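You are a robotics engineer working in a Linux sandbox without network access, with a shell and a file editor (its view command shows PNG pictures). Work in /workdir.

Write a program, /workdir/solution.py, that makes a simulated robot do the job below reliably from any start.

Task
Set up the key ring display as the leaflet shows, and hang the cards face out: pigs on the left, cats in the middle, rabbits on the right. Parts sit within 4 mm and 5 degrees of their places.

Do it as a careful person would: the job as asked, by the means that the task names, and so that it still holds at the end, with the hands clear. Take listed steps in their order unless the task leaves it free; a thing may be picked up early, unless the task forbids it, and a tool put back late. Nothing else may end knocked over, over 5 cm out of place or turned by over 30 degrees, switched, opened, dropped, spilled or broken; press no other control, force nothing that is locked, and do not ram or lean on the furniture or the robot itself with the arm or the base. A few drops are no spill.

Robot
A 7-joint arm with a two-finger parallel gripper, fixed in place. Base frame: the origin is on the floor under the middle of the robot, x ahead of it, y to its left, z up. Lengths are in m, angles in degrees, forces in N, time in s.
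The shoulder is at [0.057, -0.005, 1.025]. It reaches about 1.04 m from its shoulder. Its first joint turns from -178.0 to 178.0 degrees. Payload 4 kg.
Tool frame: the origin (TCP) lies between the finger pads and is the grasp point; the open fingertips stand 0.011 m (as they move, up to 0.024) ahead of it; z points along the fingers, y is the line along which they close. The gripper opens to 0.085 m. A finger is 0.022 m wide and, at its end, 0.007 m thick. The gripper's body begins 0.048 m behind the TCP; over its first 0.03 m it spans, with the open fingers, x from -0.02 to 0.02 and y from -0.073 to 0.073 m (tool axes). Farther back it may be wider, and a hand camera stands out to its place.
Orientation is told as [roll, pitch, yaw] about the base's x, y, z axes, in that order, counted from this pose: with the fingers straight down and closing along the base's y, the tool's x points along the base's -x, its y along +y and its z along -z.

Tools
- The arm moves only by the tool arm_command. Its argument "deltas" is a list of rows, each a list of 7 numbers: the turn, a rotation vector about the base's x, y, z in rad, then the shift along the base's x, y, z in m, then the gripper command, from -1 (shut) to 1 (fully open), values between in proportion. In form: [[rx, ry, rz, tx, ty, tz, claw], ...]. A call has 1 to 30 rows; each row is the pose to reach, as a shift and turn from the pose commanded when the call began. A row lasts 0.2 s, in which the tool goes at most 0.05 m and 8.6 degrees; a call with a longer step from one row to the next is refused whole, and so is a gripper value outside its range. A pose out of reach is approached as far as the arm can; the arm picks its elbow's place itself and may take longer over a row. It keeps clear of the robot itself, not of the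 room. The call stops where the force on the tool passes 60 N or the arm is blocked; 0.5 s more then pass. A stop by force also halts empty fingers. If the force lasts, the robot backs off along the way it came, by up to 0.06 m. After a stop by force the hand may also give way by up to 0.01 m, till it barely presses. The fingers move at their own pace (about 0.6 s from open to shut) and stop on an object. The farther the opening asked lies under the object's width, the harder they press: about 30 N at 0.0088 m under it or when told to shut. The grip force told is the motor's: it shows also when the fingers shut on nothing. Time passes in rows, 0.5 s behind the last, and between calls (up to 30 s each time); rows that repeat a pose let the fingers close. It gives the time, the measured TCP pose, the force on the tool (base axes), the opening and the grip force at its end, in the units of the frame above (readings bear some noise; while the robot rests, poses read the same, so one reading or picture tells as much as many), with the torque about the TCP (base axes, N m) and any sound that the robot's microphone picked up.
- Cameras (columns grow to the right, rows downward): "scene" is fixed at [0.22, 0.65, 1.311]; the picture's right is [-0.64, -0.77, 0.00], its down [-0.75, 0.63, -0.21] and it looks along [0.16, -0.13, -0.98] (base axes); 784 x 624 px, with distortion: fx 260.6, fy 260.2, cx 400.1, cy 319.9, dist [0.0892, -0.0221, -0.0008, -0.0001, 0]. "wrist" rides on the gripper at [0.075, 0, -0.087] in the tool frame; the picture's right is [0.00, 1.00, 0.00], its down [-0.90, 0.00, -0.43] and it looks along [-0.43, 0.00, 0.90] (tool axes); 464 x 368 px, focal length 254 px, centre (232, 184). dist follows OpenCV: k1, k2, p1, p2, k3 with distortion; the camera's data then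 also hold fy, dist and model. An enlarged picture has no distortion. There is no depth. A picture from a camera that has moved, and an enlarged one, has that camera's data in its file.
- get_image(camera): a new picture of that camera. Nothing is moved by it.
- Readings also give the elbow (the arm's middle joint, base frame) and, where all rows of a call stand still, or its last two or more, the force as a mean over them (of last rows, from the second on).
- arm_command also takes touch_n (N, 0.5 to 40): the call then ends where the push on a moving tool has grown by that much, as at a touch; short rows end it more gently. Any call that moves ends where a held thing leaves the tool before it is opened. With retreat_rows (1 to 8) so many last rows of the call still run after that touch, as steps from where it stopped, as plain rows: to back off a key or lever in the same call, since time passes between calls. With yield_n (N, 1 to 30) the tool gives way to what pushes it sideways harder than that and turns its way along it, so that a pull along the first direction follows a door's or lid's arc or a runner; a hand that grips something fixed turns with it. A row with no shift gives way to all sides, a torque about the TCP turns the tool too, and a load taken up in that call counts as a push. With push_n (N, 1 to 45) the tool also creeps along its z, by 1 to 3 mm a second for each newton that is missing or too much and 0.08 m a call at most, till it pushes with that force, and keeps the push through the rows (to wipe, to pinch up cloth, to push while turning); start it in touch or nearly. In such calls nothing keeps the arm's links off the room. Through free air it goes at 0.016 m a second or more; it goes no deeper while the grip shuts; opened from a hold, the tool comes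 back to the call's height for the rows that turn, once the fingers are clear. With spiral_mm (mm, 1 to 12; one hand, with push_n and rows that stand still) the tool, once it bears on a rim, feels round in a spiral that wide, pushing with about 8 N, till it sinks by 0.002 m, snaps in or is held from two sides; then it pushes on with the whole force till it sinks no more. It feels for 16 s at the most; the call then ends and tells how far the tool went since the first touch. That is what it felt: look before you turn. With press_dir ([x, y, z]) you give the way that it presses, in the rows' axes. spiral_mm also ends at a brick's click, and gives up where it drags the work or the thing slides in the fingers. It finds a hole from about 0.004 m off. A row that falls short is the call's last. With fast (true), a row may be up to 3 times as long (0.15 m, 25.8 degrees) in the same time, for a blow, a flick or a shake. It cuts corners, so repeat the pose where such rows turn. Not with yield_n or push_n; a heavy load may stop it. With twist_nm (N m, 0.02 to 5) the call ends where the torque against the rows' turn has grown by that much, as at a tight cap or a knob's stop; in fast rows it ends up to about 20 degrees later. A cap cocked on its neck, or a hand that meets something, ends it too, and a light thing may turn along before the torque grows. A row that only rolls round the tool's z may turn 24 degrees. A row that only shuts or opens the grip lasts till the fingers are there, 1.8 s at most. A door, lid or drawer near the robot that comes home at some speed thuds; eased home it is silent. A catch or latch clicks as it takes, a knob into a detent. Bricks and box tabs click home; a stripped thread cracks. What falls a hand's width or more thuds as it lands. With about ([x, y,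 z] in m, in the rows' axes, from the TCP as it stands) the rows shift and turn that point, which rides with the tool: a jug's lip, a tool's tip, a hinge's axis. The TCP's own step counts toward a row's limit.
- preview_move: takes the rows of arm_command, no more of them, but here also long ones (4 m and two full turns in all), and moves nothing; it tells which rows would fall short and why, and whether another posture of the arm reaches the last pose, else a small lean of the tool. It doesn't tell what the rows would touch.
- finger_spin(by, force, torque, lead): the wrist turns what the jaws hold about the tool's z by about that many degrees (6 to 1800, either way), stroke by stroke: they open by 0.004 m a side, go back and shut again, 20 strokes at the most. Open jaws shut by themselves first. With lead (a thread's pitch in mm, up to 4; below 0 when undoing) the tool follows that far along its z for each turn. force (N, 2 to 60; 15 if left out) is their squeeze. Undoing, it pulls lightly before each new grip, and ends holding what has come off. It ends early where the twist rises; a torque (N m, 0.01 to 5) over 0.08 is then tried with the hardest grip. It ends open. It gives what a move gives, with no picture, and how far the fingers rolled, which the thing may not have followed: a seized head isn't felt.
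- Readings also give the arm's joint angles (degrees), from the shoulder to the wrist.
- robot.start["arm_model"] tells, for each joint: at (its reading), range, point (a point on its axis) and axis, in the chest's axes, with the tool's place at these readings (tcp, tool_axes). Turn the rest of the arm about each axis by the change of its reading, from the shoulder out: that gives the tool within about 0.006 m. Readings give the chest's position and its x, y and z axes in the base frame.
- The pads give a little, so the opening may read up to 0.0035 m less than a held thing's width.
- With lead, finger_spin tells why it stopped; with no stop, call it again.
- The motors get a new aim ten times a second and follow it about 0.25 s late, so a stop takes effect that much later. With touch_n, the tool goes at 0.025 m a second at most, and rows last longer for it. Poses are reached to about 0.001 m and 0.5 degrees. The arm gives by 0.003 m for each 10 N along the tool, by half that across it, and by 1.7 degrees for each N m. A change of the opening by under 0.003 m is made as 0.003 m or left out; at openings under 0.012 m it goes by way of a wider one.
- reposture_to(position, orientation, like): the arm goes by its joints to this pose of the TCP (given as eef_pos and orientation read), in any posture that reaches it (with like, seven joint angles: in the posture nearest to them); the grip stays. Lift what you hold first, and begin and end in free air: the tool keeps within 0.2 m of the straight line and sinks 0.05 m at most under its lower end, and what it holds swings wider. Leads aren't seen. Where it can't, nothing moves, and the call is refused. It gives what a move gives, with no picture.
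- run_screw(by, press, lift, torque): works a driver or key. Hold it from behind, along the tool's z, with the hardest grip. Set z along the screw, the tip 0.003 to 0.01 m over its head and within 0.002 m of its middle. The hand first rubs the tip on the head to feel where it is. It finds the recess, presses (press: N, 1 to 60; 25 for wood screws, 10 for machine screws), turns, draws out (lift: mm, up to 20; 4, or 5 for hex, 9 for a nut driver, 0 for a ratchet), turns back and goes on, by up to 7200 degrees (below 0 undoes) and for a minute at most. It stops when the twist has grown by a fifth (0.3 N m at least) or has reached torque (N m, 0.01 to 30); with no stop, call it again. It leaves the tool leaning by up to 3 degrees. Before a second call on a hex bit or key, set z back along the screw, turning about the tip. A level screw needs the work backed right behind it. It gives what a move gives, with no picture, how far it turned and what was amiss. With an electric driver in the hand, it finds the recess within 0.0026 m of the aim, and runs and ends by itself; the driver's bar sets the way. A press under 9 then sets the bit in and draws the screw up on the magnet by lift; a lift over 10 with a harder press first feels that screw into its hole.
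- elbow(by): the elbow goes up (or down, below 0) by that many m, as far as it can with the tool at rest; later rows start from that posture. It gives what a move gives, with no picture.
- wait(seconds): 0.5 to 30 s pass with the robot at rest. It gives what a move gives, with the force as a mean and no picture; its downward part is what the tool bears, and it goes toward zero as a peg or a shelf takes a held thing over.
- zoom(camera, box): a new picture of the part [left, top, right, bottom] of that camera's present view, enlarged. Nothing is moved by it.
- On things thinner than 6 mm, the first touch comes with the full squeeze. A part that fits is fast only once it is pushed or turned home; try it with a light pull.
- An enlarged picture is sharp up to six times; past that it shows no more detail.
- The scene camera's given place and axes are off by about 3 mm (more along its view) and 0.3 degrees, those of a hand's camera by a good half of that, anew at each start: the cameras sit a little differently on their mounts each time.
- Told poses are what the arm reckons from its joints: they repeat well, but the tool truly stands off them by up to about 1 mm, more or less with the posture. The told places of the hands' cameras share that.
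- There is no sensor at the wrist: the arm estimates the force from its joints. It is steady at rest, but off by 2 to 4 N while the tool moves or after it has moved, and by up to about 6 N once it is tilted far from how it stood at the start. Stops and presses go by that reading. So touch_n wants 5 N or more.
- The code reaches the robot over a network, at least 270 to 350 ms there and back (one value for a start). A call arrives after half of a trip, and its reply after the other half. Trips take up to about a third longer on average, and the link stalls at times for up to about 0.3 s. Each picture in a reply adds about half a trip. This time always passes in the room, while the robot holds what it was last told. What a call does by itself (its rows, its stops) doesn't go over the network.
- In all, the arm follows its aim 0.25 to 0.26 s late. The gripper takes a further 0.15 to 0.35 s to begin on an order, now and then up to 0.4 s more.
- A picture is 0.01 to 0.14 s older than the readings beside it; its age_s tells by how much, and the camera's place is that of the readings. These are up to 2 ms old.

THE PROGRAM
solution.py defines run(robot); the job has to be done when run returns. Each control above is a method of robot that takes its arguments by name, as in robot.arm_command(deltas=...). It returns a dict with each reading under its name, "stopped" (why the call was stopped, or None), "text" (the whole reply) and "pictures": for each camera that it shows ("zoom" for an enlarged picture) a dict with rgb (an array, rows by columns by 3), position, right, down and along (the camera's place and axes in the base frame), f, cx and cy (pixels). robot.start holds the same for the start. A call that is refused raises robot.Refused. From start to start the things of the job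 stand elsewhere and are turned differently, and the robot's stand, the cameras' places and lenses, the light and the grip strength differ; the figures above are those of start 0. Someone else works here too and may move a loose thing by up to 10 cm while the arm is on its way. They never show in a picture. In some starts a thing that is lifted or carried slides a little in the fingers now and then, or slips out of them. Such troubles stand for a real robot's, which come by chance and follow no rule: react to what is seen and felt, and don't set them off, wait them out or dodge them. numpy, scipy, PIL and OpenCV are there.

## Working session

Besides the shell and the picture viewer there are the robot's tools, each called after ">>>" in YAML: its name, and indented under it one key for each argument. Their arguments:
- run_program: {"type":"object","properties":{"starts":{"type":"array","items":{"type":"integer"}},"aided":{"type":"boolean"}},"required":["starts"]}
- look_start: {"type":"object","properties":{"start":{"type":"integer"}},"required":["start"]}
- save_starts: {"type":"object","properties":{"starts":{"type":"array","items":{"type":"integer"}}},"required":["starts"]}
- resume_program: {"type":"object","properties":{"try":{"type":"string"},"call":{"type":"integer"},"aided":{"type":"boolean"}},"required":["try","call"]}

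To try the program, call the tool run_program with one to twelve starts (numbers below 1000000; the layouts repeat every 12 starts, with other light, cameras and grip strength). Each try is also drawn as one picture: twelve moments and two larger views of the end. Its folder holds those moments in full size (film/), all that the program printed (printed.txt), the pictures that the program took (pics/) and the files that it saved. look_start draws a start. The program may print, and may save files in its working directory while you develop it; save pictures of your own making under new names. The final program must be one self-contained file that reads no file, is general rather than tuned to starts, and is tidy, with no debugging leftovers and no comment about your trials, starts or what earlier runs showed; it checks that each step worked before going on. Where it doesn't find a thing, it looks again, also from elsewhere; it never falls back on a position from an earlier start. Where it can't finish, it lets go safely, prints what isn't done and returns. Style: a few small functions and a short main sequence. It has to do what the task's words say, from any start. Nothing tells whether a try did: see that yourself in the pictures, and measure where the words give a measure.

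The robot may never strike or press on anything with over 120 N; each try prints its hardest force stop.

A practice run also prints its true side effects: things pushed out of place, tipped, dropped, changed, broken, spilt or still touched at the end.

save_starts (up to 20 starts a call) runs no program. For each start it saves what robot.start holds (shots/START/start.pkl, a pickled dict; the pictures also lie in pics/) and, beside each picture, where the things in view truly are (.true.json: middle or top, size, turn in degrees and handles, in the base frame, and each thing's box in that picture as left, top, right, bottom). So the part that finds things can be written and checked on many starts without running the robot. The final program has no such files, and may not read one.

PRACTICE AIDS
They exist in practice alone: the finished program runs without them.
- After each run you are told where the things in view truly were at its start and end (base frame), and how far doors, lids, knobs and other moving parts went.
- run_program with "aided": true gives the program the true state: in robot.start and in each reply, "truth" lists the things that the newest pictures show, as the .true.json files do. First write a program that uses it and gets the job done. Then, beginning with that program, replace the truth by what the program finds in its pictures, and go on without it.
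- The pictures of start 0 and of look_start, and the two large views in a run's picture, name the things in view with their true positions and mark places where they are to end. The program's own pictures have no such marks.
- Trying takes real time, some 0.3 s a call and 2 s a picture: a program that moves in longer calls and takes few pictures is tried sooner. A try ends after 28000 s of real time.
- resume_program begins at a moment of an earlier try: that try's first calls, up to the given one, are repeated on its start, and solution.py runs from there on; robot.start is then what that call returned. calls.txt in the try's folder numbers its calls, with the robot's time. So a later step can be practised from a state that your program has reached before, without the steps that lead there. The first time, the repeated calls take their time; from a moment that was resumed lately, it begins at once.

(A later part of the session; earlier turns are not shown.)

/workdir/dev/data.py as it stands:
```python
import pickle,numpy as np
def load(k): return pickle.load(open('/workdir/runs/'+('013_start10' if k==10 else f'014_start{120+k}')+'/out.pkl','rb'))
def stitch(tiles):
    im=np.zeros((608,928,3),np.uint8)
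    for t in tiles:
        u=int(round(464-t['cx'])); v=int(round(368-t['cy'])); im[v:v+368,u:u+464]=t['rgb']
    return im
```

```bash
cd /workdir; cat src/f_vision.py; cat dev/lib.py
```

```text
# ---------------------------------------------------------------- seeing

# Ranges of hue (degrees), saturation and lightness, on log scales in which the bench top is the reference,
# and for thin things how much darker they are than what lies beside them.
ANY = (-999, 999)
COLOURS = {
    "pink": [(-18, 45), (0.17, 2), ANY], "yellow": [(-110, -68), (0.42, 3), (-1.2, 2)],
    "blue": [(115, 170), (0.17, 2), ANY], "green": [(-185, -135), (0.15, 2), ANY],
    "white": [ANY, (-1, 0.15), (-0.25, 2)], "grey": [ANY, (-1, 0.24), (-1.2, 2)], "dark": [ANY, ANY, (-5, -0.45)],
    "red wood": [(-50.5, -25), (0.17, 0.7), ANY], "dark wood": [(-62, 0), (0.15, 2), (-5, -0.2), (0.17, 9)],
    "pale wood": [(-100, -56), (0.14, 0.55), (-0.6, 2)], "bright wood": [(-100, -56), (0.14, 0.45), (0.24, 2)]}
SOFTNESS = (3, 0.04, 0.1, 0.1)
WHITE_FROM_BENCH = np.array([-0.19, 0.28, 0], np.float32)


def tones(rgb):
    """Red and blue against green, and lightness, on log scales."""
    logs = np.log(cv2.GaussianBlur(np.float32(rgb), (0, 0), 0.8) + 6)
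    return cv2.transform(logs, np.float32([[1, -1, 0], [0, -1, 1], [0.5, 0.5, 0]]))


class View:
    """A picture without distortion, its camera, what is known to stand in it, and maps of its edges and colours."""

    def __init__(self, rgb, camera, f, centre, white, hand=NO_BOXES):
        self.rgb, self.camera, self.f, self.centre = cv2.GaussianBlur(np.float32(rgb), (0, 0), 0.7), camera, f, centre
        self.eye, self.size = origin(camera), np.array(rgb.shape[1::-1])
        red, blue, light = cv2.split(tones(rgb) - white)
        darker = cv2.morphologyEx(light, cv2.MORPH_BLACKHAT, np.ones((int(0.04 * f) * 2 + 1,) * 2))
        self.features, self.maps = (np.degrees(np.arctan2(blue, red)), np.hypot(red, blue), light, darker), {}
        self.depth = np.pad(np.full(self.size[::-1] - 8, np.inf, np.float32), 4)
        self.screen(hand, afresh=False)
        self.past_hand = self.depth.copy()

    def pixels(self, points):
        local = (points - self.eye) @ self.camera[:3, :3]
        return local[..., :2] / np.maximum(local[..., 2:], 0.02) * self.f + self.centre

    def rays(self, pixels):
        return np.append((pixels - self.centre) / self.f, np.ones((len(pixels), 1)), 1) @ self.camera[:3, :3].T

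    def screen(self, boxes, afresh=True):
        """Take what lies behind these boxes as out of sight."""
        if afresh:
            self.depth = self.past_hand.copy()
        for body, corners in zip(boxes, self.pixels(apply(boxes, CORNERS))):
            (left, top), (right, bottom) = np.clip([corners.min(0), corners.max(0) + 1], 0, self.size).astype(int)
            part = self.depth[top:bottom, left:right]
            rays = self.rays(np.mgrid[top:bottom, left:right][::-1].reshape(2, -1).T)
            np.minimum(part, entering(self.eye, rays, body[None]).reshape(part.shape) + 2 * MM, part)

    def spend(self, colour, boxes):
        """Take this colour within the outlines of these boxes as accounted for."""
        spent = np.zeros(self.depth.shape, np.uint8)
        for corners in self.pixels(apply(boxes, CORNERS)):
            cv2.fillConvexPoly(spent, cv2.convexHull(np.int32(corners.round())), 1)
        self.map(colour)[cv2.dilate(spent, np.ones((5, 5))) > 0] = -0.2
        self.maps = {key: found for key, found in self.maps.items() if key[0] != colour or not key[1]}

    def edge_map(self):
        """Edge strength from 0 to 1, as a complex number at twice the angle across the edge."""
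        light = cv2.blur(self.rgb.mean(2), (7, 7))[..., None] + 40
        gx, gy = (cv2.Sobel(self.rgb, -1, *order, scale=0.125) / light for order in ((1, 0), (0, 1)))
        doubled = ((gx + 1j * gy) ** 2).sum(2)
        return doubled / (np.abs(doubled) + 0.05 ** 2)

    def colour_map(self, colour):
        """From 1, where the colour is, down to -0.6."""
        inside = [np.minimum(feature - low, high - feature) / soft
                  for feature, (low, high), soft in zip(self.features, COLOURS[colour], SOFTNESS)]
        return np.clip(np.min(inside, 0), -0.6, 1)

    def map(self, name, blur=0):
        if (name, blur) not in self.maps and blur:
            sharp = self.map(name)
            planes = sharp.view(np.float32).reshape(*sharp.shape, -1)
            self.maps[name, blur] = cv2.GaussianBlur(planes, (0, 0), blur).view(sharp.dtype).reshape(sharp.shape)
        elif (name, blur) not in self.maps:
            self.maps[name, blur] = self.edge_map() if name == "edges" else self.colour_map(name)
        return self.maps[name, blur]

    def project(self, poses, points):
        """For the same points at many poses: pixels as complex numbers, their indices, and which are in sight."""
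        cameras = np.float32((inv(self.camera) @ poses)[:, :3].transpose(1, 0, 2).reshape(-1, 4))
        x, y, z = (cameras @ np.float32(np.append(points, np.ones((len(points), 1)), 1).T)).reshape(3, len(poses), -1)
        scale = np.float32(self.f) / np.maximum(z, 0.02)
        u, v = x * scale + np.float32(self.centre[0]), y * scale + np.float32(self.centre[1])
        column, row = (np.clip(w + 0.5, 0, int(size) - 1).astype(np.intp) for w, size in zip((u, v), self.size))
        index = row * self.size[0] + column
        return u + 1j * v, index, (z > 0) & (z < self.depth.take(index))

    def sees(self, shape, T, points):
        """Which of these points of a shape at T are in sight."""
        return self.project(T[None], points)[2][0] & ~hidden(self.eye, apply(T, points), T @ shape.screens)


def showing(shape, eyes):
    """Which edges face each of these eyes, which are given in the shape's own axes."""
    left, right = (eyes @ shape.edges[:, k].T > (shape.edges[:, 0] * shape.edges[:, k]).sum(1) for k in (2, 3))
    return np.where(shape.rounded, left != right, left | right)


def match(shape, poses, views, vague):
    """How well colours and edges of the shape agree with the views at each pose, for poses vague by so many m."""
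    score = np.zeros(len(poses))
    area, radius = norm(shape.spots[:, 1], axis=1).sum(), norm(shape.edges[:, 0], axis=1).max()
    outline = norm(shape.edges[:, 1], axis=1) @ np.where(shape.rounded, 0.12, 1)
    for view in views:
        local = apply(inv(view.camera), origin(poses))
        bounds = np.stack([-view.centre, view.size - view.centre]) / view.f * local[:, None, 2:]
        near = (np.abs(local[:, :2] - bounds.mean(1)) < np.ptp(bounds, axis=1) / 2 + 1.3 * radius).all(1)
        if not near.any():
            continue
        T = poses[near]
        eyes = ((view.eye - origin(T))[:, None] @ T[:, :3, :3])[:, 0]
        distance = norm(eyes, axis=1)
        blur = 2 ** int(np.clip(np.round(np.log2(vague * view.f / np.median(distance))), 0, 4))
        _, index, seen = view.project(T, shape.spots[:, 0])
        seen = seen * np.maximum(eyes @ shape.spots[:, 1].T - (shape.spots[:, 0] * shape.spots[:, 1]).sum(1), 0)
        for colour in sorted(set(shape.colours)):
            these = shape.colours == colour
            found = (view.map(colour.lstrip("-"), blur // 2).take(index[:, these]) * seen[:, these]).sum(1)
            score[near] += found / distance / area * (-3 if colour[0] == "-" else 3)
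        shown = showing(shape, eyes)
        rows = np.flatnonzero(shown.any(0))
        middles, index, seen = view.project(T, shape.edges[rows, 0])
        along = view.project(T, shape.edges[rows, 0] + shape.edges[rows, 1] / 10)[0] - middles
        found = -(view.map("edges", blur).take(index) * along.conj() ** 2).real / (np.abs(along) + 1e-6)
        score[near] += (found * (seen & shown[:, rows])).sum(1) * distance / view.f * 25 * blur ** 0.6 / outline
    return score


def climb(shape, starts, views, spread, axes=np.eye(3), rounds=8, crowd=56):
    """From each start, the best matching pose within about spread (a step), by the cross-entropy method."""
    best, root = np.zeros((len(starts), 1, 6)), np.tile(np.eye(6), (len(starts), 1, 1))
    middle = best
    for vague in np.geomspace(max(spread[3:].max() / 2, 0.7 * MM), 0.5 * MM, rounds):
        steps = np.concatenate([best, middle + rng.normal(size=(len(starts), crowd, 6)) @ root], 1)
        poses = nudged(starts[:, None], steps * spread, axes)
        score = match(shape, poses.reshape(-1, 4, 4), views, vague).reshape(len(starts), -1) - 0.004 * (steps ** 2).sum(2)
        elite = np.take_along_axis(steps, np.argsort(-score)[:, :crowd // 7, None], 1)
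        away, best, middle = elite - middle, elite[:, :1], elite.mean(1, keepdims=True)
        scatter = 0.75 * np.swapaxes(away, 1, 2) @ away / away.shape[1] + 0.2 * np.swapaxes(root, 1, 2) @ root
        root = np.swapaxes(np.linalg.cholesky(scatter), 1, 2)
    return nudged(starts, best[:, 0] * spread, axes), score.max(1)


def edge_misses(shape, T, view, reach):
    """For the edges in sight: middles, directions across them in the picture, how far off the picture's nearest
    edge within reach (m) is, in pixels and in reaches, how strong that edge is, and their lengths in pixels."""
    shown = showing(shape, apply(inv(T), view.eye[None]))[0] & view.sees(shape, T, shape.edges[:, 0])
    middles, extents = apply(T, shape.edges[shown, 0]), shape.edges[shown, 1] @ T[:3, :3].T
    pixels = view.pixels(middles)
    along = (view.pixels(middles + extents / 10) - pixels) * 10
    across, reach = unit(along[:, ::-1] * [1, -1]), max(reach * view.f / norm(view.eye - origin(T)), 1.2)
    if not shown.any():
        return middles, across, *np.zeros((4, 0))
    offsets = np.arange(-np.ceil(1.5 * reach) - 1, np.ceil(1.5 * reach) + 1.1, 0.5)
    grid = np.float32(pixels[:, None] + across[:, None] * offsets[:, None])
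    profile = sum(cv2.remap(view.rgb, grid + np.float32(k * unit(along)[:, None]), None, cv2.INTER_LINEAR,
                            borderMode=cv2.BORDER_REPLICATE) for k in (-1.5, 0, 1.5)) / 3
    slope = norm(profile[:, 2:] - profile[:, :-2], axis=2)
    strength = 1 - 1 / (1 + (slope / (profile[:, 1:-1].mean(2) + 40) / 0.03) ** 2)
    before, here, after = slope[:, :-2], slope[:, 1:-1], slope[:, 2:]
    peaks = (here >= before) * (here > after) * strength[:, 1:-1]
    pick = np.arange(len(peaks)), (peaks * here ** 0.5 * np.exp(-(offsets[2:-2] / reach) ** 2)).argmax(1)
    fine = 0.25 * (after - before)[pick] / np.maximum((2 * here - before - after)[pick], 1e-6)
    off = offsets[2:-2][pick[1]] + np.clip(fine, -0.5, 0.5)
    return middles, across, off, off / reach, peaks[pick], norm(along, axis=1)


def refine(shape, T, prior, views, spread, axes=np.eye(3)):
    """T moved onto the edges in the views, and held near prior as far as spread says. Each 10 mm of edge is
    trusted to half a pixel and 0.12 mm."""
    for reach in np.array([1.5, 1, 0.7, 0.5, 0.4, 0.4]) * MM:
        from_prior = (step_between(prior, T).reshape(2, 3) @ axes).ravel()
        rows, misses = [np.diag(1 / spread)], [-from_prior / spread]
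        for view in views:
            middles, across, off, share, strength, length = edge_misses(shape, T, view, reach)
            moved = apply(nudged(T, np.eye(6) * 1e-5, axes) @ inv(T), middles)
            slopes = ((view.pixels(moved) - view.pixels(middles)) * across).sum(2).T / 1e-5
            per_mm = view.f * MM / norm(middles - view.eye, axis=1)
            weight = np.sqrt(strength * length / per_mm / 10 / (1 + (share / 0.4) ** 2)) / np.hypot(0.5, 0.12 * per_mm)
            rows.append(slopes * weight[:, None])
            misses.append(off * weight)
        T = nudged(T, np.linalg.lstsq(np.concatenate(rows), np.concatenate(misses), rcond=None)[0], axes)
    return T


def agreement(kind, T, views):
    """The shares of the edges and of the colour in sight that the views bear out, and how much is in sight."""
    shape, edges, colours = kind.shape, np.array([0, 1e-6]), np.array([0, 1e-10])
    middles, areas = np.swapaxes(shape.spots[shape.colours == kind.colour], 0, 1)
    for view in views:
        _, _, _, share, strength, length = edge_misses(shape, T, view, 0.6 * MM)
        edges += length @ (strength * np.exp(-share ** 2)), length.sum()
        seen = np.maximum((unit(apply(inv(T), view.eye[None]) - middles) * areas).sum(1), 0) * view.sees(shape, T, middles)
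        colours += seen @ (view.map(kind.colour).take(view.project(T[None], middles)[1][0]) > 0), seen.sum()
    return np.array([edges[0] / edges[1], colours[0] / colours[1], colours[1] / (norm(areas, axis=1).sum() + 1e-8)])


def darkness(view, poses, outline, outward):
    """For each pose: how much darker the view is just within an outline (in mm) than just outside it."""
    inside, outside = (view.features[2].take(view.project(poses, (outline + s * outward) * MM)[1]) for s in (-0.7, 0.7))
    return np.minimum(outside - inside, 0.6).mean(1)


def leeway(tilt, yaw, across, up):
    """A spread: degrees about the level axes and the upright one, mm along them."""
    return np.concatenate([np.radians([tilt, tilt, yaw]), np.array([across, across, up]) * MM])


def slack(kind, mm):
    """The spread within which no corner of a thing on the bench moves by much more than so many mm."""
    angle = np.degrees(mm * MM / norm(kind.shape.edges[:, 0], axis=1).max())
    return leeway(angle, 1.5 * angle, mm, mm / 2)


def best_fit(kind, starts, views, spread, axes=np.eye(3)):
    """The pose near one of the starts that matches the views best, and how far they bear it out."""
    starts = np.reshape(starts, (-1, 4, 4))
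    found, score = climb(kind.shape, starts, views, spread, axes)
    found = np.array([refine(kind.shape, found[k], starts[k], views, spread, axes) for k in np.argsort(-score)[:4]])
    best = found[match(kind.shape, found, views, 0.5 * MM).argmax()]
    shares = agreement(kind, best, views)
    FITLOG(kind, starts[0], best, views, shares, (shares > kind.least).all(), axes)
    return best, shares


def slid(kind, T, views):
    """T, or a pose along the length of a long thing that matches clearly better: its long edges fit there as well."""
    sizes = norm(kind.shape.boxes[0, :3, :3], axis=0)
    if sizes.max() < 0.1:
        return T
    slides = np.arange(-50, 51) * 2 * MM
    poses = T @ shift(slides[:, None] * np.eye(3)[sizes.argmax()])
    scores = match(kind.shape, poses, views, MM)
    return T if scores.max() < 1.03 * scores[np.abs(slides) < 5 * MM].max() else poses[scores.argmax()]


def fit(kind, starts, views, spread):
    """The best fit, or None if the views don't show such a thing there."""
    best, shares = best_fit(kind, starts, views, spread)
    if (better := slid(kind, best, views) if kind.lies else best) is not best:
        best, shares = best_fit(kind, better, views, spread)
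    return best if (shares > kind.least).all() else None


def track(thing, kind, views, spreads, axes=np.eye(3), enough=0.78):
    """Set a thing's pose by these views: within the first spread, unless a wider one matches clearly better.
    Gives how far its farthest corner has moved."""
    before, fits = thing.corners, []
    for count, spread in zip((4, 5, 8), spreads):
        starts = nudged(thing.pose, rng.normal(size=(count, 6)) * (spread - spreads[0]) * 0.7, axes)
        found, (edges, colour, _) = best_fit(kind, starts, views, spread, axes)
        if edges > min(kind.least[0], 0.42) and colour > kind.least[1] - 0.38:
            fits.append((edges - 0.12 * (spread is not spreads[0]), found))
            if edges > enough:
                break
    if not fits:
        raise Trouble(f"the {kind.shape.name} is not where it was thought to be")
    thing.pose = max(fits, key=itemgetter(0))[1]
    return norm(thing.corners - before, axis=1).max()


def settled(kind, T):
    """T, set exactly upright or flat where a thing of this kind nearly is so."""
    axes = T[:3, 2:3].T if len(kind.same) > 1 else T[:3, :3].T
    up = max(np.concatenate([axes, -axes]), key=lambda axis: axis[2])
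    return T if kind in CARDS or up[2] < 0.99 else nudged(T, np.append(np.cross(up, Z), np.zeros(3)))


def in_sight(thing, views):
    """The thing's kind without what is hidden of it, so that no fit gains by drawing it out of its place."""
    shape = copy.copy(thing.kind.shape)
    edges, spots = (np.any([view.sees(shape, thing.pose, rows[:, 0]) for view in views], 0)
                    for rows in (shape.edges, shape.spots))
    lengths = norm(shape.edges[:, 1], axis=1)
    if lengths @ edges < min(0.2, 0.12 * lengths.sum()):
        raise Hidden(f"the {shape.name} is hidden")
    shape.edges, shape.rounded = shape.edges[edges], shape.rounded[edges]
    if spots.any():
        shape.spots, shape.colours = shape.spots[spots], shape.colours[spots]
    return replace(thing.kind, shape=shape)


def refit(thing, views, mm):
    """Track a thing that stands or lies within about so many mm of where it was."""
    wide, thing.pose = slack(thing.kind, mm), settled(thing.kind, thing.pose)
    steady = thing.kind not in CARDS and np.abs(thing.pose[2, :3]).max() > 0.9999
    close = np.minimum(wide, leeway(0.3, 90, 99, 0.7) if steady else leeway(3, 90, 99, 99))
    return track(thing, in_sight(thing, views), views, [close, *(np.minimum(k * wide, leeway(6, 90, 99, 99)) for k in (2, 4))])

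import sys,glob,json,pickle,time
sys.path.insert(0,'/workdir/dev')
for f in sorted(glob.glob('/workdir/src/*.py')): exec(compile(open(f).read(),f,'exec'))
np.set_printoptions(linewidth=200,suppress=True,precision=2)
def fileview(f,white=np.float32([-0.02,-0.01,4.9]),corr=EYE):
    j=json.load(open(f[:-4]+'.json')); return picview(dict(j,rgb=cv2.imread(f)[...,::-1]),white,corr)
def picview(j,white=np.float32([-0.02,-0.01,4.9]),corr=EYE):
    C=facing(j['along'],j['right'],j['position'])@corr
    v=View(j['rgb'],C,j['f'],np.array([j['cx'],j['cy']])-0.5,white); v.raw=j['rgb']; return v
def draw(v,items,k=1,screens=NO_BOXES):
    im=cv2.resize(np.ascontiguousarray(np.uint8(getattr(v,'raw',v.rgb))[...,::-1]),None,fx=k,fy=k,interpolation=cv2.INTER_CUBIC)
    for s,T in items:
        m=apply(T,s.edges[:,0]); e=s.edges[:,1]@T[:3,:3].T; e=unit(e)*np.minimum(norm(e,axis=1),0.008)[:,None]
        ok=showing(s,apply(inv(T),v.eye[None]))[0]&~hidden(v.eye,m,np.concatenate([screens,T@s.screens]))
        for a,b in zip((v.pixels(m-e/4)[ok]+0.5)*k-0.5,(v.pixels(m+e/4)[ok]+0.5)*k-0.5):
            if abs(a).max()<5000: cv2.line(im,tuple(np.int32(a*16)),tuple(np.int32(b*16)),(255,0,0) if 'blue' not in s.name else (0,0,255),1,cv2.LINE_AA,4)
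    return im
def rect(v,T,xr,yr,n=460):
    """plane z=0 of T, mm ranges, with ticks"""
    s=max(xr[1]-xr[0],yr[1]-yr[0])/n
    x,y=np.meshgrid(xr[0]+s*np.arange(n),yr[1]-s*np.arange(n))
    p=v.pixels(apply(T,np.stack([x,y,0*x],-1).reshape(-1,3)*MM)).reshape(n,n,2)
    im=cv2.remap(np.ascontiguousarray(v.raw[...,::-1]),np.float32(p),None,cv2.INTER_CUBIC)
    g=[t for t in (2,5,10,20,50) if t/s>=36][0]
    for t in np.arange(-400,400,g):
        u=int(round((t-xr[0])/s)); w=int(round((yr[1]-t)/s))
        if 0<=u<n: im[::3,u]=(255,0,0); cv2.putText(im,str(t),(u+1,10),0,0.35,(255,255,0),1)
        if 0<=w<n: im[w,::3]=(255,0,0); cv2.putText(im,str(t),(1,w-1),0,0.35,(255,255,0),1)
    return im
def mont(I,cols,out='/workdir/tmp/a.png'):
    h=max(i.shape[0] for i in I); w=max(i.shape[1] for i in I)
    I=[cv2.copyMakeBorder(i,0,h-i.shape[0]+2,0,w-i.shape[1]+2,0) for i in I]
    while len(I)%cols: I.append(np.zeros_like(I[0]))
    cv2.imwrite(out,np.vstack([np.hstack(I[i:i+cols]) for i in range(0,len(I),cols)]))
from data import load,stitch
def toolof(r): return pose(Rotation.from_euler("xyz", r["orientation"], degrees=True).as_matrix()@FLIP,r['eef_pos'])
def pads_(width,a=1.5,b=6.6,c=3.3):
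    s=Shape('pads',1.5); w=width/2/MM; tip=fingertip(width)/MM-c
    for g in (-1,1):
        s.line([(11,g*(w+a),tip-32),(11,g*(w+a),tip-2)],X).line([(11,g*w,tip),(11,g*(w+b-0.5),tip)],X,weight=3).line([(11,g*(w+b),tip-2),(11,g*(w+b),tip-32)],X)
        s.face(np.array([11,g*(w+4),tip-16])*MM,Y*2*MM,Z*15*MM,'grey')
    return s
def calib(o,**k):
    tl=[t for ts,r in o['survey'] for t in ts[::2]]; white=np.float32(np.median(np.concatenate([tones(t['rgb'])[::4,::4].reshape(-1,3) for t in tl]),0)+WHITE_FROM_BENCH)
    ts,r=o['fing'][0]; T=toolof(r); V=[picview(t,white) for t in ts]; s=pads_(r['width'],**k); sp=leeway(0.01,0.01,3,3)
    P=climb(s,np.array([T]*3),V,sp); P=P[0][P[1].argmax()]; P=refine(s,P,T,V,sp)
    return white,shift(-origin(inv(T)@P)@LENS[:3,:3])
LOGS=[]
LENS = facing([-0.43, 0, 0.903], Y, [0.075, 0, -0.087])
def FITLOG(kind,start,best,views,shares,ok,axes): LOGS.append((kind and kind.shape.name,shares,ok))
NAMED={q.shape.name:q for q in [LEAFLET,PLINTH,HEADER,*CARDS,FINIAL,PANEL,POST,PEG,*PACKING]}
def benchof(k):
    th,F=pickle.load(open(f'/workdir/tmp/bench{k}.pkl','rb')); B=Bench(F); B.things=[Thing(NAMED[n],P) for n,P in th]; return B
def LOG(*a): LOGS.append(a)
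def stitched(tiles,white,corr):
    im=np.float32(tiles[0]['rgb']); W=np.zeros((608,928,3),np.float32); N=np.zeros((608,928,1),np.float32)
    ramp=np.minimum(np.minimum(np.arange(368)+1,368-np.arange(368)),120)[:,None,None]
    for t in tiles:
        u=int(round(464-t['cx'])); v=int(round(368-t['cy'])); W[v:v+368,u:u+464]+=t['rgb']*ramp; N[v:v+368,u:u+464]+=ramp
    return picview(dict(tiles[0],rgb=W/N),white,corr)
def survey_views(o):
    white,corr=calib(o); V=[]
    for tiles,r in o['survey']:
        v=stitched(tiles,white,corr); v.screen(toolof(r)@hand_boxes(0.085)[:7]); V.append(v)
    return V
def plan_view(B,extra=[]):
    im=np.full((230,400,3),255,np.uint8)
    def px(p): q=apply(inv(B.frame),p)[:,:2]/MM; return np.int32(np.stack([q[:,0]*0.38+200,140-q[:,1]*0.38],1))
    col={'pink':(180,120,255),'yellow':(0,200,255),'blue':(255,120,0),'green':(0,160,0),'white':(0,0,0),'red wood':(40,70,160)}
    for b,c in [(B.frame@BOARD,(200,200,200))]+[(b,col.get(t.kind.colour,(120,170,190))) for t in B.things for b in t.boxes]+extra:
        cv2.polylines(im,[cv2.convexHull(px(apply(b,CORNERS)))],True,c,1)
    P=B.one(PLINTH).pose; cv2.line(im,*px(apply(P,np.array([[-.08,-.052,0],[.08,-.052,0]]))).tolist(),(0,0,255),2)
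    return im
class FakeArm(Arm):
    def __init__(self): pass
def state(run,call):
    st=pickle.load(open(glob.glob(f'/workdir/runs/{run}*/state/{call}.pkl')[0],'rb')); arm=FakeArm()
    e=Lookout.__new__(Lookout); e.arm,e.surveys=arm,1; e.camera=HandCamera.__new__(HandCamera); vars(e.camera).update(st['cam'],arm=arm)
    e.bench=b=Bench(st['frame']); b.things=[Thing(NAMED[n],P) for n,P in st['things']]; b.placed={STEPS[s]:b.things[t] for s,t in st['placed'].items()}
    arm.asked,arm.hold,arm.held=st['asked'],st['hold'],None if st['held'] is None else b.things[st['held']]
    arm.joints,arm.tool,arm.width=st['joints'],st['tool'],st['armwidth']; h=Handler(e); h.width=st['width']; return h
def fitdata(run,n):
    name,start,best,axes,vs=pickle.load(open(sorted(glob.glob(f'/workdir/runs/{run}*/fits/{n}.pkl'))[0],'rb')); V=[]
    for png,C,f,c,w,scr in vs:
        v=View(cv2.imdecode(png,1),C,f,c,w); v.raw=cv2.imdecode(png,1); v.screen(scr); v.scr=scr; V.append(v)
    return NAMED[name],start,best,axes,V
def bf(B,T): L=inv(B.frame)@T; return '%s x%s z%s'%((origin(L)/MM).round(1),L[:3,0],L[:3,2])
def same_cam(v,ref,xr,yr):
    """v resampled into ref's intrinsics (same camera pose assumed), cropped"""
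    x,y=np.meshgrid(np.arange(*xr),np.arange(*yr)); p=(np.stack([x,y],-1)-ref.centre)/ref.f*v.f+v.centre
    return cv2.remap(np.ascontiguousarray(v.raw[...,::-1]),np.float32(p),None,cv2.INTER_CUBIC)
def toolat(run,call):
    import re
    for l in open(glob.glob(f'/workdir/runs/{run}*/moves.txt')[0]):
        if l.split()[0]==str(call):
            a=[np.array(x.split(),float) for x in re.findall(r'\[([^\]]*)\]',l.split(' q ')[0])]
            return toolof(dict(eef_pos=a[-2]*MM,orientation=a[-1]))
def wides(run,h,first,last):
    """the wide views taken between these calls"""
    import os
    d=sorted(glob.glob(f'/workdir/runs/{run}*'))[0]; zs=[int(l.split()[0]) for l in open(d+'/calls.txt') if 'zoom' in l]
    fs=sorted(glob.glob(d+'/pics/*zoom.json'),key=lambda f:int(os.path.basename(f).split('_')[0])); F=dict(zip(zs[-len(fs):],fs)); V=[]
    for c in F:
        if first<=c<=last and c-1 not in F and all(c+k in F for k in range(4)):
            P=[dict(json.load(open(F[c+k])),rgb=cv2.imread(F[c+k][:-5]+'.png')[...,::-1]) for k in range(4)]
            if len({p['f'] for p in P})==1:
                it=iter(P); h.camera.zoom=lambda *a: next(it); p=h.camera.wide_picture(); v=h.camera.view(p,h.arm.screens()); v.raw=np.uint8(p['rgb']); V.append(v)
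    return V
```

```bash
cd /workdir; cat src/h_camera.py; grep -n "^def \|^class \|    def " src/a_geometry.py src/d_shapes.py; sed -n '/^def clearance/,/^def /p' src/a_geometry.py; cat dev/hooks.py | head -120; cat dev/sub.py
```

```text
# ---------------------------------------------------------------- the cameras

def camera_of(picture):
    return facing(picture["along"], picture["right"], picture["position"])


def white_of(images):
    """The tones of white, from pictures that mostly show the wooden bench."""
    samples = np.concatenate([tones(rgb)[::4, ::4].reshape(-1, 3) for rgb in images])
    return np.median(samples, 0) + WHITE_FROM_BENCH


def view_of(picture, white, mount=EYE, hand=NO_BOXES):
    centre = np.array([picture["cx"], picture["cy"]]) - 0.5
    return View(picture["rgb"], camera_of(picture) @ mount, picture["f"], centre, white, hand)


def board_frame(picture):
    """The frame of the kit's board, from its three pale holders in a picture of the bench; None if they don't show."""
    lens = np.array([[picture["f"], 0, picture["cx"]], [0, picture.get("fy", picture["f"]), picture["cy"]], [0, 0, 1]])
    picture = dict(picture, rgb=cv2.undistort(picture["rgb"], lens, np.array(picture.get("dist", np.zeros(5)))))
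    _, index, seen = view_of(picture, WHITE_FROM_BENCH).project(AHEAD[None], rng.uniform(-1, 1, (8000, 3)) * [0.5, 0.17, 0])
    if not seen.any():
        return None
    view = view_of(picture, white_of([picture["rgb"].reshape(-1, 3)[index[seen]][None]]))
    holders = Kind(joined(*[(kind.shape, T) for kind, T in PACKING.items()]), "bright wood", 1, [EYE],
                   least=(0.5, 0.3, 0.05))
    rays = patches(view, holders.colour, 15, lambda rays: rays[:, 2] < 0, 20000)
    tops = view.eye + rays * ((AHEAD[2, 3] + 0.02 - view.eye[2]) / rays[:, 2:]) - 0.02 * Z
    poses = shift(tops) @ turn(Z, rng.uniform(0, 360, len(rays))) @ inv(rng.choice(list(PACKING.values()), len(rays)))
    distance, angle = apart(poses, AHEAD)
    poses = poses[(distance < 0.4) & (angle < 40)][:3000]
    if len(poses):
        poses = best_few(poses, match(holders.shape, poses, [view], 0.015), 8)
        return fit(holders, poses, [view], leeway(0.1, 4, 20, 6))


def pads():
    """The grey strips on the sides of the open fingers, in the tool frame."""
    shape, tip = Shape("pads", 1.5), fingertip(OPEN) / MM - 3.3
    for s in (-1, 1):
        for y in (44 * s, 49.1 * s):
            shape.line([(11, y, tip - 32), (11, y, tip - 2)], X)
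        shape.line([(11, 42.5 * s, tip), (11, 48.6 * s, tip)], X, weight=3)
        shape.face(np.array([11, 46.5 * s, tip - 16]) * MM, Y * 2 * MM, Z * 15 * MM, "grey")
    return Kind(shape, "grey", 1, [])


class HandCamera:
    """The wrist camera: its told place on the tool, the error of its mount, and its white."""

    def __init__(self, arm):
        picture = arm.robot.start["pictures"]["wrist"]
        self.arm, self.lens, self.mount, self.white = arm, inv(arm.tool) @ camera_of(picture), EYE, None
        self.f, self.centre = picture["f"], np.array([picture["cx"], picture["cy"]])
        self.size = np.array(picture["rgb"].shape[1::-1])

    def pixels(self, tool, points):
        local = apply(inv(tool @ self.lens @ self.mount), points)
        return local[:, :2] / np.maximum(local[:, 2:], 0.01) * self.f + self.centre

    def zoom(self, corner, size):
        frame = [int(value) for value in (*corner, *(corner + size))]
        picture = self.arm.robot.zoom(camera="wrist", box=frame)["pictures"]["zoom"]
        self.arm.locate(camera_of(picture) @ inv(self.lens))
        return picture

    def view(self, picture, hand):
        """The view of a picture, with these boxes in the tool frame in the way."""
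        return view_of(picture, self.white, self.mount, camera_of(picture) @ inv(self.lens) @ hand)

    def close_up(self, points, screens):
        """An enlarged view of these points."""
        pixels = np.clip(self.pixels(self.arm.tool, points), 0, self.size)
        share = np.clip(((np.ptp(pixels, axis=0) + 24) / self.size).max(), 1 / 6, 1)
        size = np.round(self.size * share)
        corner = np.clip((pixels.min(0) + pixels.max(0) - size) // 2, 0, self.size - size)
        view = self.view(self.zoom(corner, size), hand_screens(self.arm.width))
        view.screen(screens)
        return view

    def wide_picture(self):
        """The picture at twice its sharpness, put together from four enlarged ones."""
        (width, height), half = self.size, self.size // 2
        corners = [np.array([u, v]) for u in (0, half[0]) for v in (0, height // 3)]
        tiles = [self.zoom(corner, half) for corner in corners]
        total = np.zeros((height + height // 3 * 2, 2 * width, 4), np.float32)
        ramp = np.minimum(np.arange(height) + 1, height - np.arange(height))[:, None, None]
        for (u, v), tile in zip(corners, tiles):
            total[2 * v:2 * v + height, 2 * u:2 * u + width] += np.dstack([tile["rgb"], np.ones((height, width))]) * ramp
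        return dict(tiles[0], rgb=total[..., :3] / total[..., 3:])

    def calibrate(self, white):
        """Note the white, and find the error of the mount from where the open fingers show."""
        tool, strips, size = self.arm.tool, pads(), self.size // 4
        middles = self.pixels(tool, apply(tool, np.array([[0.011, y, -0.008] for y in (-0.046, 0.046)])))
        views = [view_of(self.zoom(middle - size / 2, size), white) for middle in middles.round()]
        found = fit(strips, [tool] * 4, views, leeway(0.01, 0.01, 3, 3))
        if found is None:
            raise Trouble("the fingers don't show in the hand's camera")
        self.white, self.mount = white, shift(-origin(inv(tool) @ found) @ self.lens[:3, :3])

    def aimed(self, target, way, distance, across):
        """The tool pose from which the camera looks along way at a target, with across to the picture's right."""
        return facing(way, across, target - distance * unit(way)) @ inv(self.lens)

    def sight(self, tool, points, areas, screens):
        """How well the camera would see a surface, given by points and normals times areas, from this tool pose."""
        eye, pixels = origin(tool @ self.lens), self.pixels(tool, points)
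        seen = (np.abs(pixels - self.size / 2) < self.size / 2 - 8).all(1) & ~hidden(eye, points, screens)
        facing_eye = np.maximum((unit(eye - points) * areas).sum(1), 0) / norm(areas, axis=1).sum()
        return seen @ (facing_eye * np.minimum(0.2 / norm(eye - points, axis=1), 1) ** 0.5)


src/a_geometry.py:25:class Trouble(Exception):
src/a_geometry.py:29:class Hidden(Trouble):
src/a_geometry.py:35:def unit(v):
src/a_geometry.py:39:def pose(rotation=np.eye(3), origin=np.zeros(3)):
src/a_geometry.py:46:def shift(v):
src/a_geometry.py:50:def at(x=0.0, y=0.0, z=0.0):
src/a_geometry.py:55:def spin(vectors):
src/a_geometry.py:60:def turn(axis, degrees):
src/a_geometry.py:64:def facing(z, x, origin=np.zeros(3)):
src/a_geometry.py:71:def origin(T):
src/a_geometry.py:75:def apply(T, points):
src/a_geometry.py:79:def products(*families):
src/a_geometry.py:87:def nudged(T, step, axes=np.eye(3)):
src/a_geometry.py:92:def step_between(A, B):
src/a_geometry.py:99:def apart(A, B):
src/a_geometry.py:105:def straight(A, B, pace, degrees=5):
src/a_geometry.py:112:def level(T):
src/a_geometry.py:117:def heading(v):
src/a_geometry.py:121:def box(x, y, z):
src/a_geometry.py:130:def gaps(A, B):
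src/a_geometry.py:140:def clearance(bodies, obstacles, most=0.03, grace=0.0):
src/a_geometry.py:156:def entering(eye, ways, boxes):
src/a_geometry.py:166:def hidden(eye, points, boxes):
src/d_shapes.py:3:class Shape:
src/d_shapes.py:6:    def __init__(self, name, grain):
src/d_shapes.py:14:    def edge(self, first, last, left, right, rounded=False, weight=1):
src/d_shapes.py:20:    def paint(self, middles, areas, colour):
src/d_shapes.py:24:    def face(self, middle, u, v, colour, weight=1):
src/d_shapes.py:30:    def solid(self, *boxes, screen=True):
src/d_shapes.py:34:    def screened(self, *boxes):
src/d_shapes.py:38:    def bare(self, region):
src/d_shapes.py:44:    def block(self, body, colour, ends=1):
src/d_shapes.py:55:    def line(self, points, normal, weight=1):
src/d_shapes.py:61:    def mark(self, place, width, height, colour=None, round=False, weight=1):
src/d_shapes.py:72:    def turned(self, profile, colour, rounded=False):
src/d_shapes.py:77:        def around(point, degrees):
src/d_shapes.py:94:def joined(*pieces):
def clearance(bodies, obstacles, most=0.03, grace=0.0):
    """For each body (a row of boxes), its distance from the nearest obstacle, up to most. Each obstacle counts as
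    farther off by its grace."""
    result = np.full(len(bodies), most)
    flat = bodies.reshape(-1, 4, 4)
    reach = np.abs(flat[:, :3, :3]).sum(2)
    for obstacle, extra in zip(obstacles, np.broadcast_to(grace, len(obstacles))):
        distance = np.abs(origin(flat) - origin(obstacle)) - reach - np.abs(obstacle[:3, :3]).sum(1)
        near = np.flatnonzero((distance < most).all(1))
        near = near[result[near // bodies.shape[1]] > -0.01]
        if len(near):
            found = gaps(flat[near], np.broadcast_to(obstacle, (len(near), 4, 4))) + extra
            np.minimum.at(result, near // bodies.shape[1], found)
    return result


def entering(eye, ways, boxes):

# ======== dev hooks
import re, os, pickle, time, traceback, sys
np.set_printoptions(linewidth=250, suppress=True, precision=2)
NAMED = {q.shape.name: q for q in KINDS}
class DEV: calls = 0; t0 = time.time(); depth = 0; nfit = 0; hands = None; log = None; troubles = 0; t = 0
class Halt(BaseException): pass
def LOG(*a): print('%d %.0fs ' % (DEV.calls, time.time() - DEV.t0) + re.sub(r'\.(?=[ \]])', '', re.sub(r'(?<=[ \[]) +| +(?=\])', '', ' '.join(map(str, a)))).replace('-0 ', '0 ').replace('-0]', '0]'), file=DEV.log, flush=True)
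def bf(T):
    L = inv(DEV.hands.bench.frame) @ T if DEV.hands else T
    return '%s x%s z%s' % ((origin(L) / MM).round().astype(int), L[:3, 0].round(1), L[:3, 2].round(1))
def overlay(v, s, T):
    im = np.ascontiguousarray(np.uint8(np.clip(v.rgb, 0, 255))[..., ::-1])
    m = apply(T, s.edges[:, 0]); e = s.edges[:, 1] @ T[:3, :3].T; e = unit(e) * np.minimum(norm(e, axis=1), 0.006)[:, None]
    ok = showing(s, apply(inv(T), v.eye[None]))[0] & v.sees(s, T, s.edges[:, 0])
    for a, b in zip(v.pixels(m - e / 4)[ok], v.pixels(m + e / 4)[ok]):
        if abs(a).max() < 5000: cv2.line(im, tuple(np.int32(a * 16)), tuple(np.int32(b * 16)), (255, 0, 0) if 'blue' not in s.name else (0, 0, 255), 1, cv2.LINE_AA, 4)
    return im
WORDS = {'pink card': 'pig', 'yellow card': 'cat', 'blue card': 'rabbit', 'peg': 'wooden peg', 'panel': 'peg panel', 'post': 'post', 'plinth': 'plinth', 'header': 'header', 'finial': 'finial'}
def err(kind, T, axes):
    c = [np.array(t['centre']) for t in getattr(DEV, 'truth', None) or [] if WORDS.get(kind.shape.name, '?') in t['name'] and 'centre' in t]
    mid = origin(T @ (at(z=-3.4) if kind is FINIAL else at(y=-6.3) if kind in CARDS else EYE))
    return 'ERR %s' % ((min((mid - q for q in c), key=norm) @ DEV.hands.bench.frame[:3, :3]) / MM).round(1) if c else ''
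def FITLOG(kind, start, best, views, shares, ok, axes):
    if kind is None: return LOG(start)
    if views and views[0].size[0] > 500: return
    DEV.nfit += 1; d = (step_between(start, best).reshape(2, 3) @ axes)
    LOG('fit#%d' % DEV.nfit, kind.shape.name, shares[:2], np.degrees(d[0]).round(1), (d[1] / MM).round(1), err(kind, best, axes))
    if views and views[0].size[0] < 500:
        cv2.imwrite('fits/%d.jpg' % DEV.nfit, np.hstack([overlay(v, kind.shape, best) for v in views]))
        pickle.dump((kind.shape.name, start, best, axes, [(cv2.imencode('.png', v.raw)[1], v.camera, v.f, v.centre, v.white, v.scr) for v in views]), open('fits/%d.pkl' % DEV.nfit, 'wb'))
_vi, _vs = View.__init__, View.screen
def vi(self, rgb, camera, f, centre, white, hand=NO_BOXES): self.scr = NO_BOXES; self.hand = hand; _vi(self, rgb, camera, f, centre, white, hand); self.raw, self.white = np.uint8(rgb), white
def vs(self, boxes, afresh=True): self.scr = np.concatenate([self.hand, boxes]) if afresh else np.concatenate([self.scr, boxes]); _vs(self, boxes, afresh)
View.__init__, View.screen = vi, vs
class Proxy:
    def __init__(self, robot): self.r, self.start, self.Refused = robot, robot.start, robot.Refused
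    def __getattr__(self, name):
        def call(**k):
            DEV.calls += 1
            try: r = getattr(self.r, name)(**k)
            except self.Refused as e: DEV.calls -= 1; LOG('REFUSED', name, str(e)[:150]); raise
            if r.get('stopped') or ('touch_n' in k and norm(r['force'])>4.5) or 'thud' in r['text']:
                LOG(name, len(k.get('deltas', [])), 'F', np.round(r['force'], 1), 'w%.1f' % (r['width'] / MM), 'STOP ' + str(r['stopped'])[8:44] if r.get('stopped') else '', 'THUD' * ('thud' in r['text']))
            if name not in ('zoom', 'get_image'):
                print(DEV.calls, name[:3], len(k.get('deltas', [])), 'dt%.1f' % (r['t'] - DEV.t), (np.array(k['deltas'][-1][3:6]) / MM).round(1) if 'deltas' in k else '', (np.array(r['eef_pos']) / MM).round(1), np.round(r['orientation'], 1), 'q', np.round(r['joint angles']).astype(int), 'F', np.round(r['force'], 1), 'w%.1f' % (r['width'] / MM), r['stopped'] or '', file=DEV.log2, flush=True)
                if CFG.get('film', 0) and DEV.calls >= CFG['film']: self.r.get_image(camera='wrist')
            DEV.t = r.get('t', DEV.t); DEV.truth = r.get('truth')
            if DEV.calls >= CFG.get('until', 1e9): raise Halt('until')
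            if time.time() - DEV.t0 > CFG.get('limit', 3000): raise Halt('time')
            return r
        return call
def pegs():
    if not getattr(DEV, 'truth', None): return
    T = DEV.hands.arm.robot.r.get_image(camera='scene')['truth']; DEV.calls += 1
    P = [t for t in T if 'plinth' in t['name']][0]; R = turn(Z, P['yaw'])[:3, :3]
    rows = sorted(((t['centre'][2] > 0.9, ((np.array(t['centre']) - P['centre']) @ R / MM).round(1), t.get('tilt')) for t in T if 'wooden peg' in t['name'] and t['centre'][2] > 0.82), key=lambda r: (r[0], r[1][0]))
    LOG('PEGS', *['%s %s' % (r[1][1:], r[2]) for r in rows])
def save(tag):
    h = DEV.hands; b = h.bench; ix = b.things.index
    st = dict(things=[(t.kind.shape.name, t.pose) for t in b.things], placed={STEPS.index(s): ix(t) for s, t in b.placed.items() if t in b.things}, frame=b.frame,
              cam={k: v for k, v in vars(h.camera).items() if k != 'arm'}, held=ix(h.arm.held) if h.arm.held else None, hold=h.arm.hold, asked=h.arm.asked, width=h.width, tag=tag,
              joints=h.arm.joints, tool=h.arm.tool, armwidth=h.arm.width)
    pickle.dump(st, open('state/%d.pkl' % DEV.calls, 'wb'))
def restore(st, arm):
    e = Lookout.__new__(Lookout); e.arm, e.surveys = arm, 1; e.camera = HandCamera.__new__(HandCamera); vars(e.camera).update(st['cam'], arm=arm)
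    e.bench = b = Bench(st['frame']); b.things = [Thing(NAMED[n], P) for n, P in st['things']]; b.placed = {STEPS[s]: b.things[t] for s, t in st['placed'].items()}
    arm.gripped = arm.width; arm.asked, arm.hold, arm.held = st['asked'], st['hold'], None if st['held'] is None else b.things[st['held']]
    return e
def brief(a):
    if isinstance(a, Thing): return a.kind.shape.name + bf(a.pose)
    if isinstance(a, Place): return ('step%d ' % STEPS.index(a.drawn or a) if (a.drawn or a) in STEPS else 'slot ' if a.mouths else 'rest ') + a.kind.shape.name + (bf(a.pose) if a not in STEPS else '')
    if isinstance(a, Grip): return 'grip%.0f@%s z%s x%s' % (a.width / MM, (origin(a.pose @ shift(Z * fingertip(a.width))) / MM).round().astype(int), a.pose[:3, 2].round(1), a.pose[:3, 0].round(1))
    if isinstance(a, np.ndarray) and a.shape == (3,): return str((a / MM).round(1))
    return ''
def traced(owner, name, saves=False, result=False):
    f = getattr(owner, name) if owner else globals()[name]
    def g(*a, **k):
        if name == 'carry_out' and STEPS.index(a[1]) > 8: pegs()
        if saves: save(name)
        if name == 'carry_out' and STEPS.index(a[1]) > CFG.get('last', 99): raise Halt('last step')
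        if not result: LOG(name, *map(brief, a))
        DEV.depth += 1
        if name in ('insert', 'grasp'): DEV.place = a[1] if name == 'insert' else None
        try: r = f(*a, **k)
        finally: DEV.depth -= 1
        if result: LOG(name, a[2] / MM if name == 'insert' else '', '->', r, 'w%.1f g%.0f' % (DEV.hands.arm.width / MM, DEV.hands.arm.reply['gripper_force']) if name == 'grasp' else '')
        return r
    setattr(owner, name, g) if owner else globals().update({name: g})
for n in ('carry_out', 'put', 'pick'): traced(Handler, n, True)
_wd = Handler.withdraw
def wd(self, kind, *first):
    if self.arm.held and getattr(DEV, 'place', None): LOG('release left %.1f' % (self.short_of(DEV.place) / MM))
    _wd(self, kind, *first)
Handler.withdraw = wd
for n in ('park', 'free', 'reseat', 'set_down'): traced(Handler, n)
for n in ('grasp', 'insert'): traced(Handler, n, result=True)
for n in ('inspect',): traced(Lookout, n)
traced(None, 'set_plinth', True); traced(None, 'drag')
_lo, _hi, _li, _bo, _run = Lookout.look_over, Handler.__init__, Lookout.__init__, back_off, run
def lo(self):
    if CFG.pop('skip', 0): return
    len(self.bench.placed) > 8 and pegs(); LOG('look_over'); _lo(self); save('looked'); LOG('missing', [k.shape.name for k in self.bench.missing()], 'undone', [STEPS.index(s) for s in undone(self.bench)])
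def hi(self, *a):
    _hi(self, *a); DEV.hands = self
    if 'state' in CFG: self.width = CFG['st']['width']
def li(self, arm):
    if 'state' in CFG: CFG['st'] = pickle.load(open(CFG['state'], 'rb')); vars(self).update(vars(restore(CFG['st'], arm)))
    else: _li(self, arm)
def back_off(*a):
    LOG('TROUBLE', repr(sys.exc_info()[1]), [f.name for f in traceback.extract_tb(sys.exc_info()[2]) if f.name != 'g'][1:]); DEV.troubles += 1; save('trouble')
    if DEV.troubles > CFG.get('troubles', 99): raise Halt('troubles')
    _bo(*a)
Lookout.look_over, Handler.__init__, Lookout.__init__ = lo, hi, li
def run(robot):
    DEV.log, DEV.log2 = open('log.txt', 'w'), open('moves.txt', 'w'); os.makedirs('fits', exist_ok=True); os.makedirs('state', exist_ok=True); DEV.t0 = time.time(); DEV.calls = CFG.get('call', 0)
    try: _run(Proxy(robot))
    except Halt as e: print('halt', e)
    except Exception: LOG(traceback.format_exc()); print(traceback.format_exc()[-300:])
    LOG('END t', DEV.t); print('calls', DEV.calls, 'real', round(time.time() - DEV.t0), 'cpu', round(time.process_time()), 'troubles', DEV.troubles)
def sub(f,a,b,n=1):
    f='/workdir/'+f if '/' in f else __import__('glob').glob(f'/workdir/src/{f[0]}_*.py')[0]
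    s=open(f).read(); assert a in s,(f,a); open(f,'w').write(s.replace(a,b,n))
def cut(f,a,b,new):
    f='/workdir/'+f if '/' in f else __import__('glob').glob(f'/workdir/src/{f[0]}_*.py')[0]
    s=open(f).read(); i=s.index(a); j=s.index(b,i) if b else len(s); open(f,'w').write(s[:i]+new+s[j:])
```

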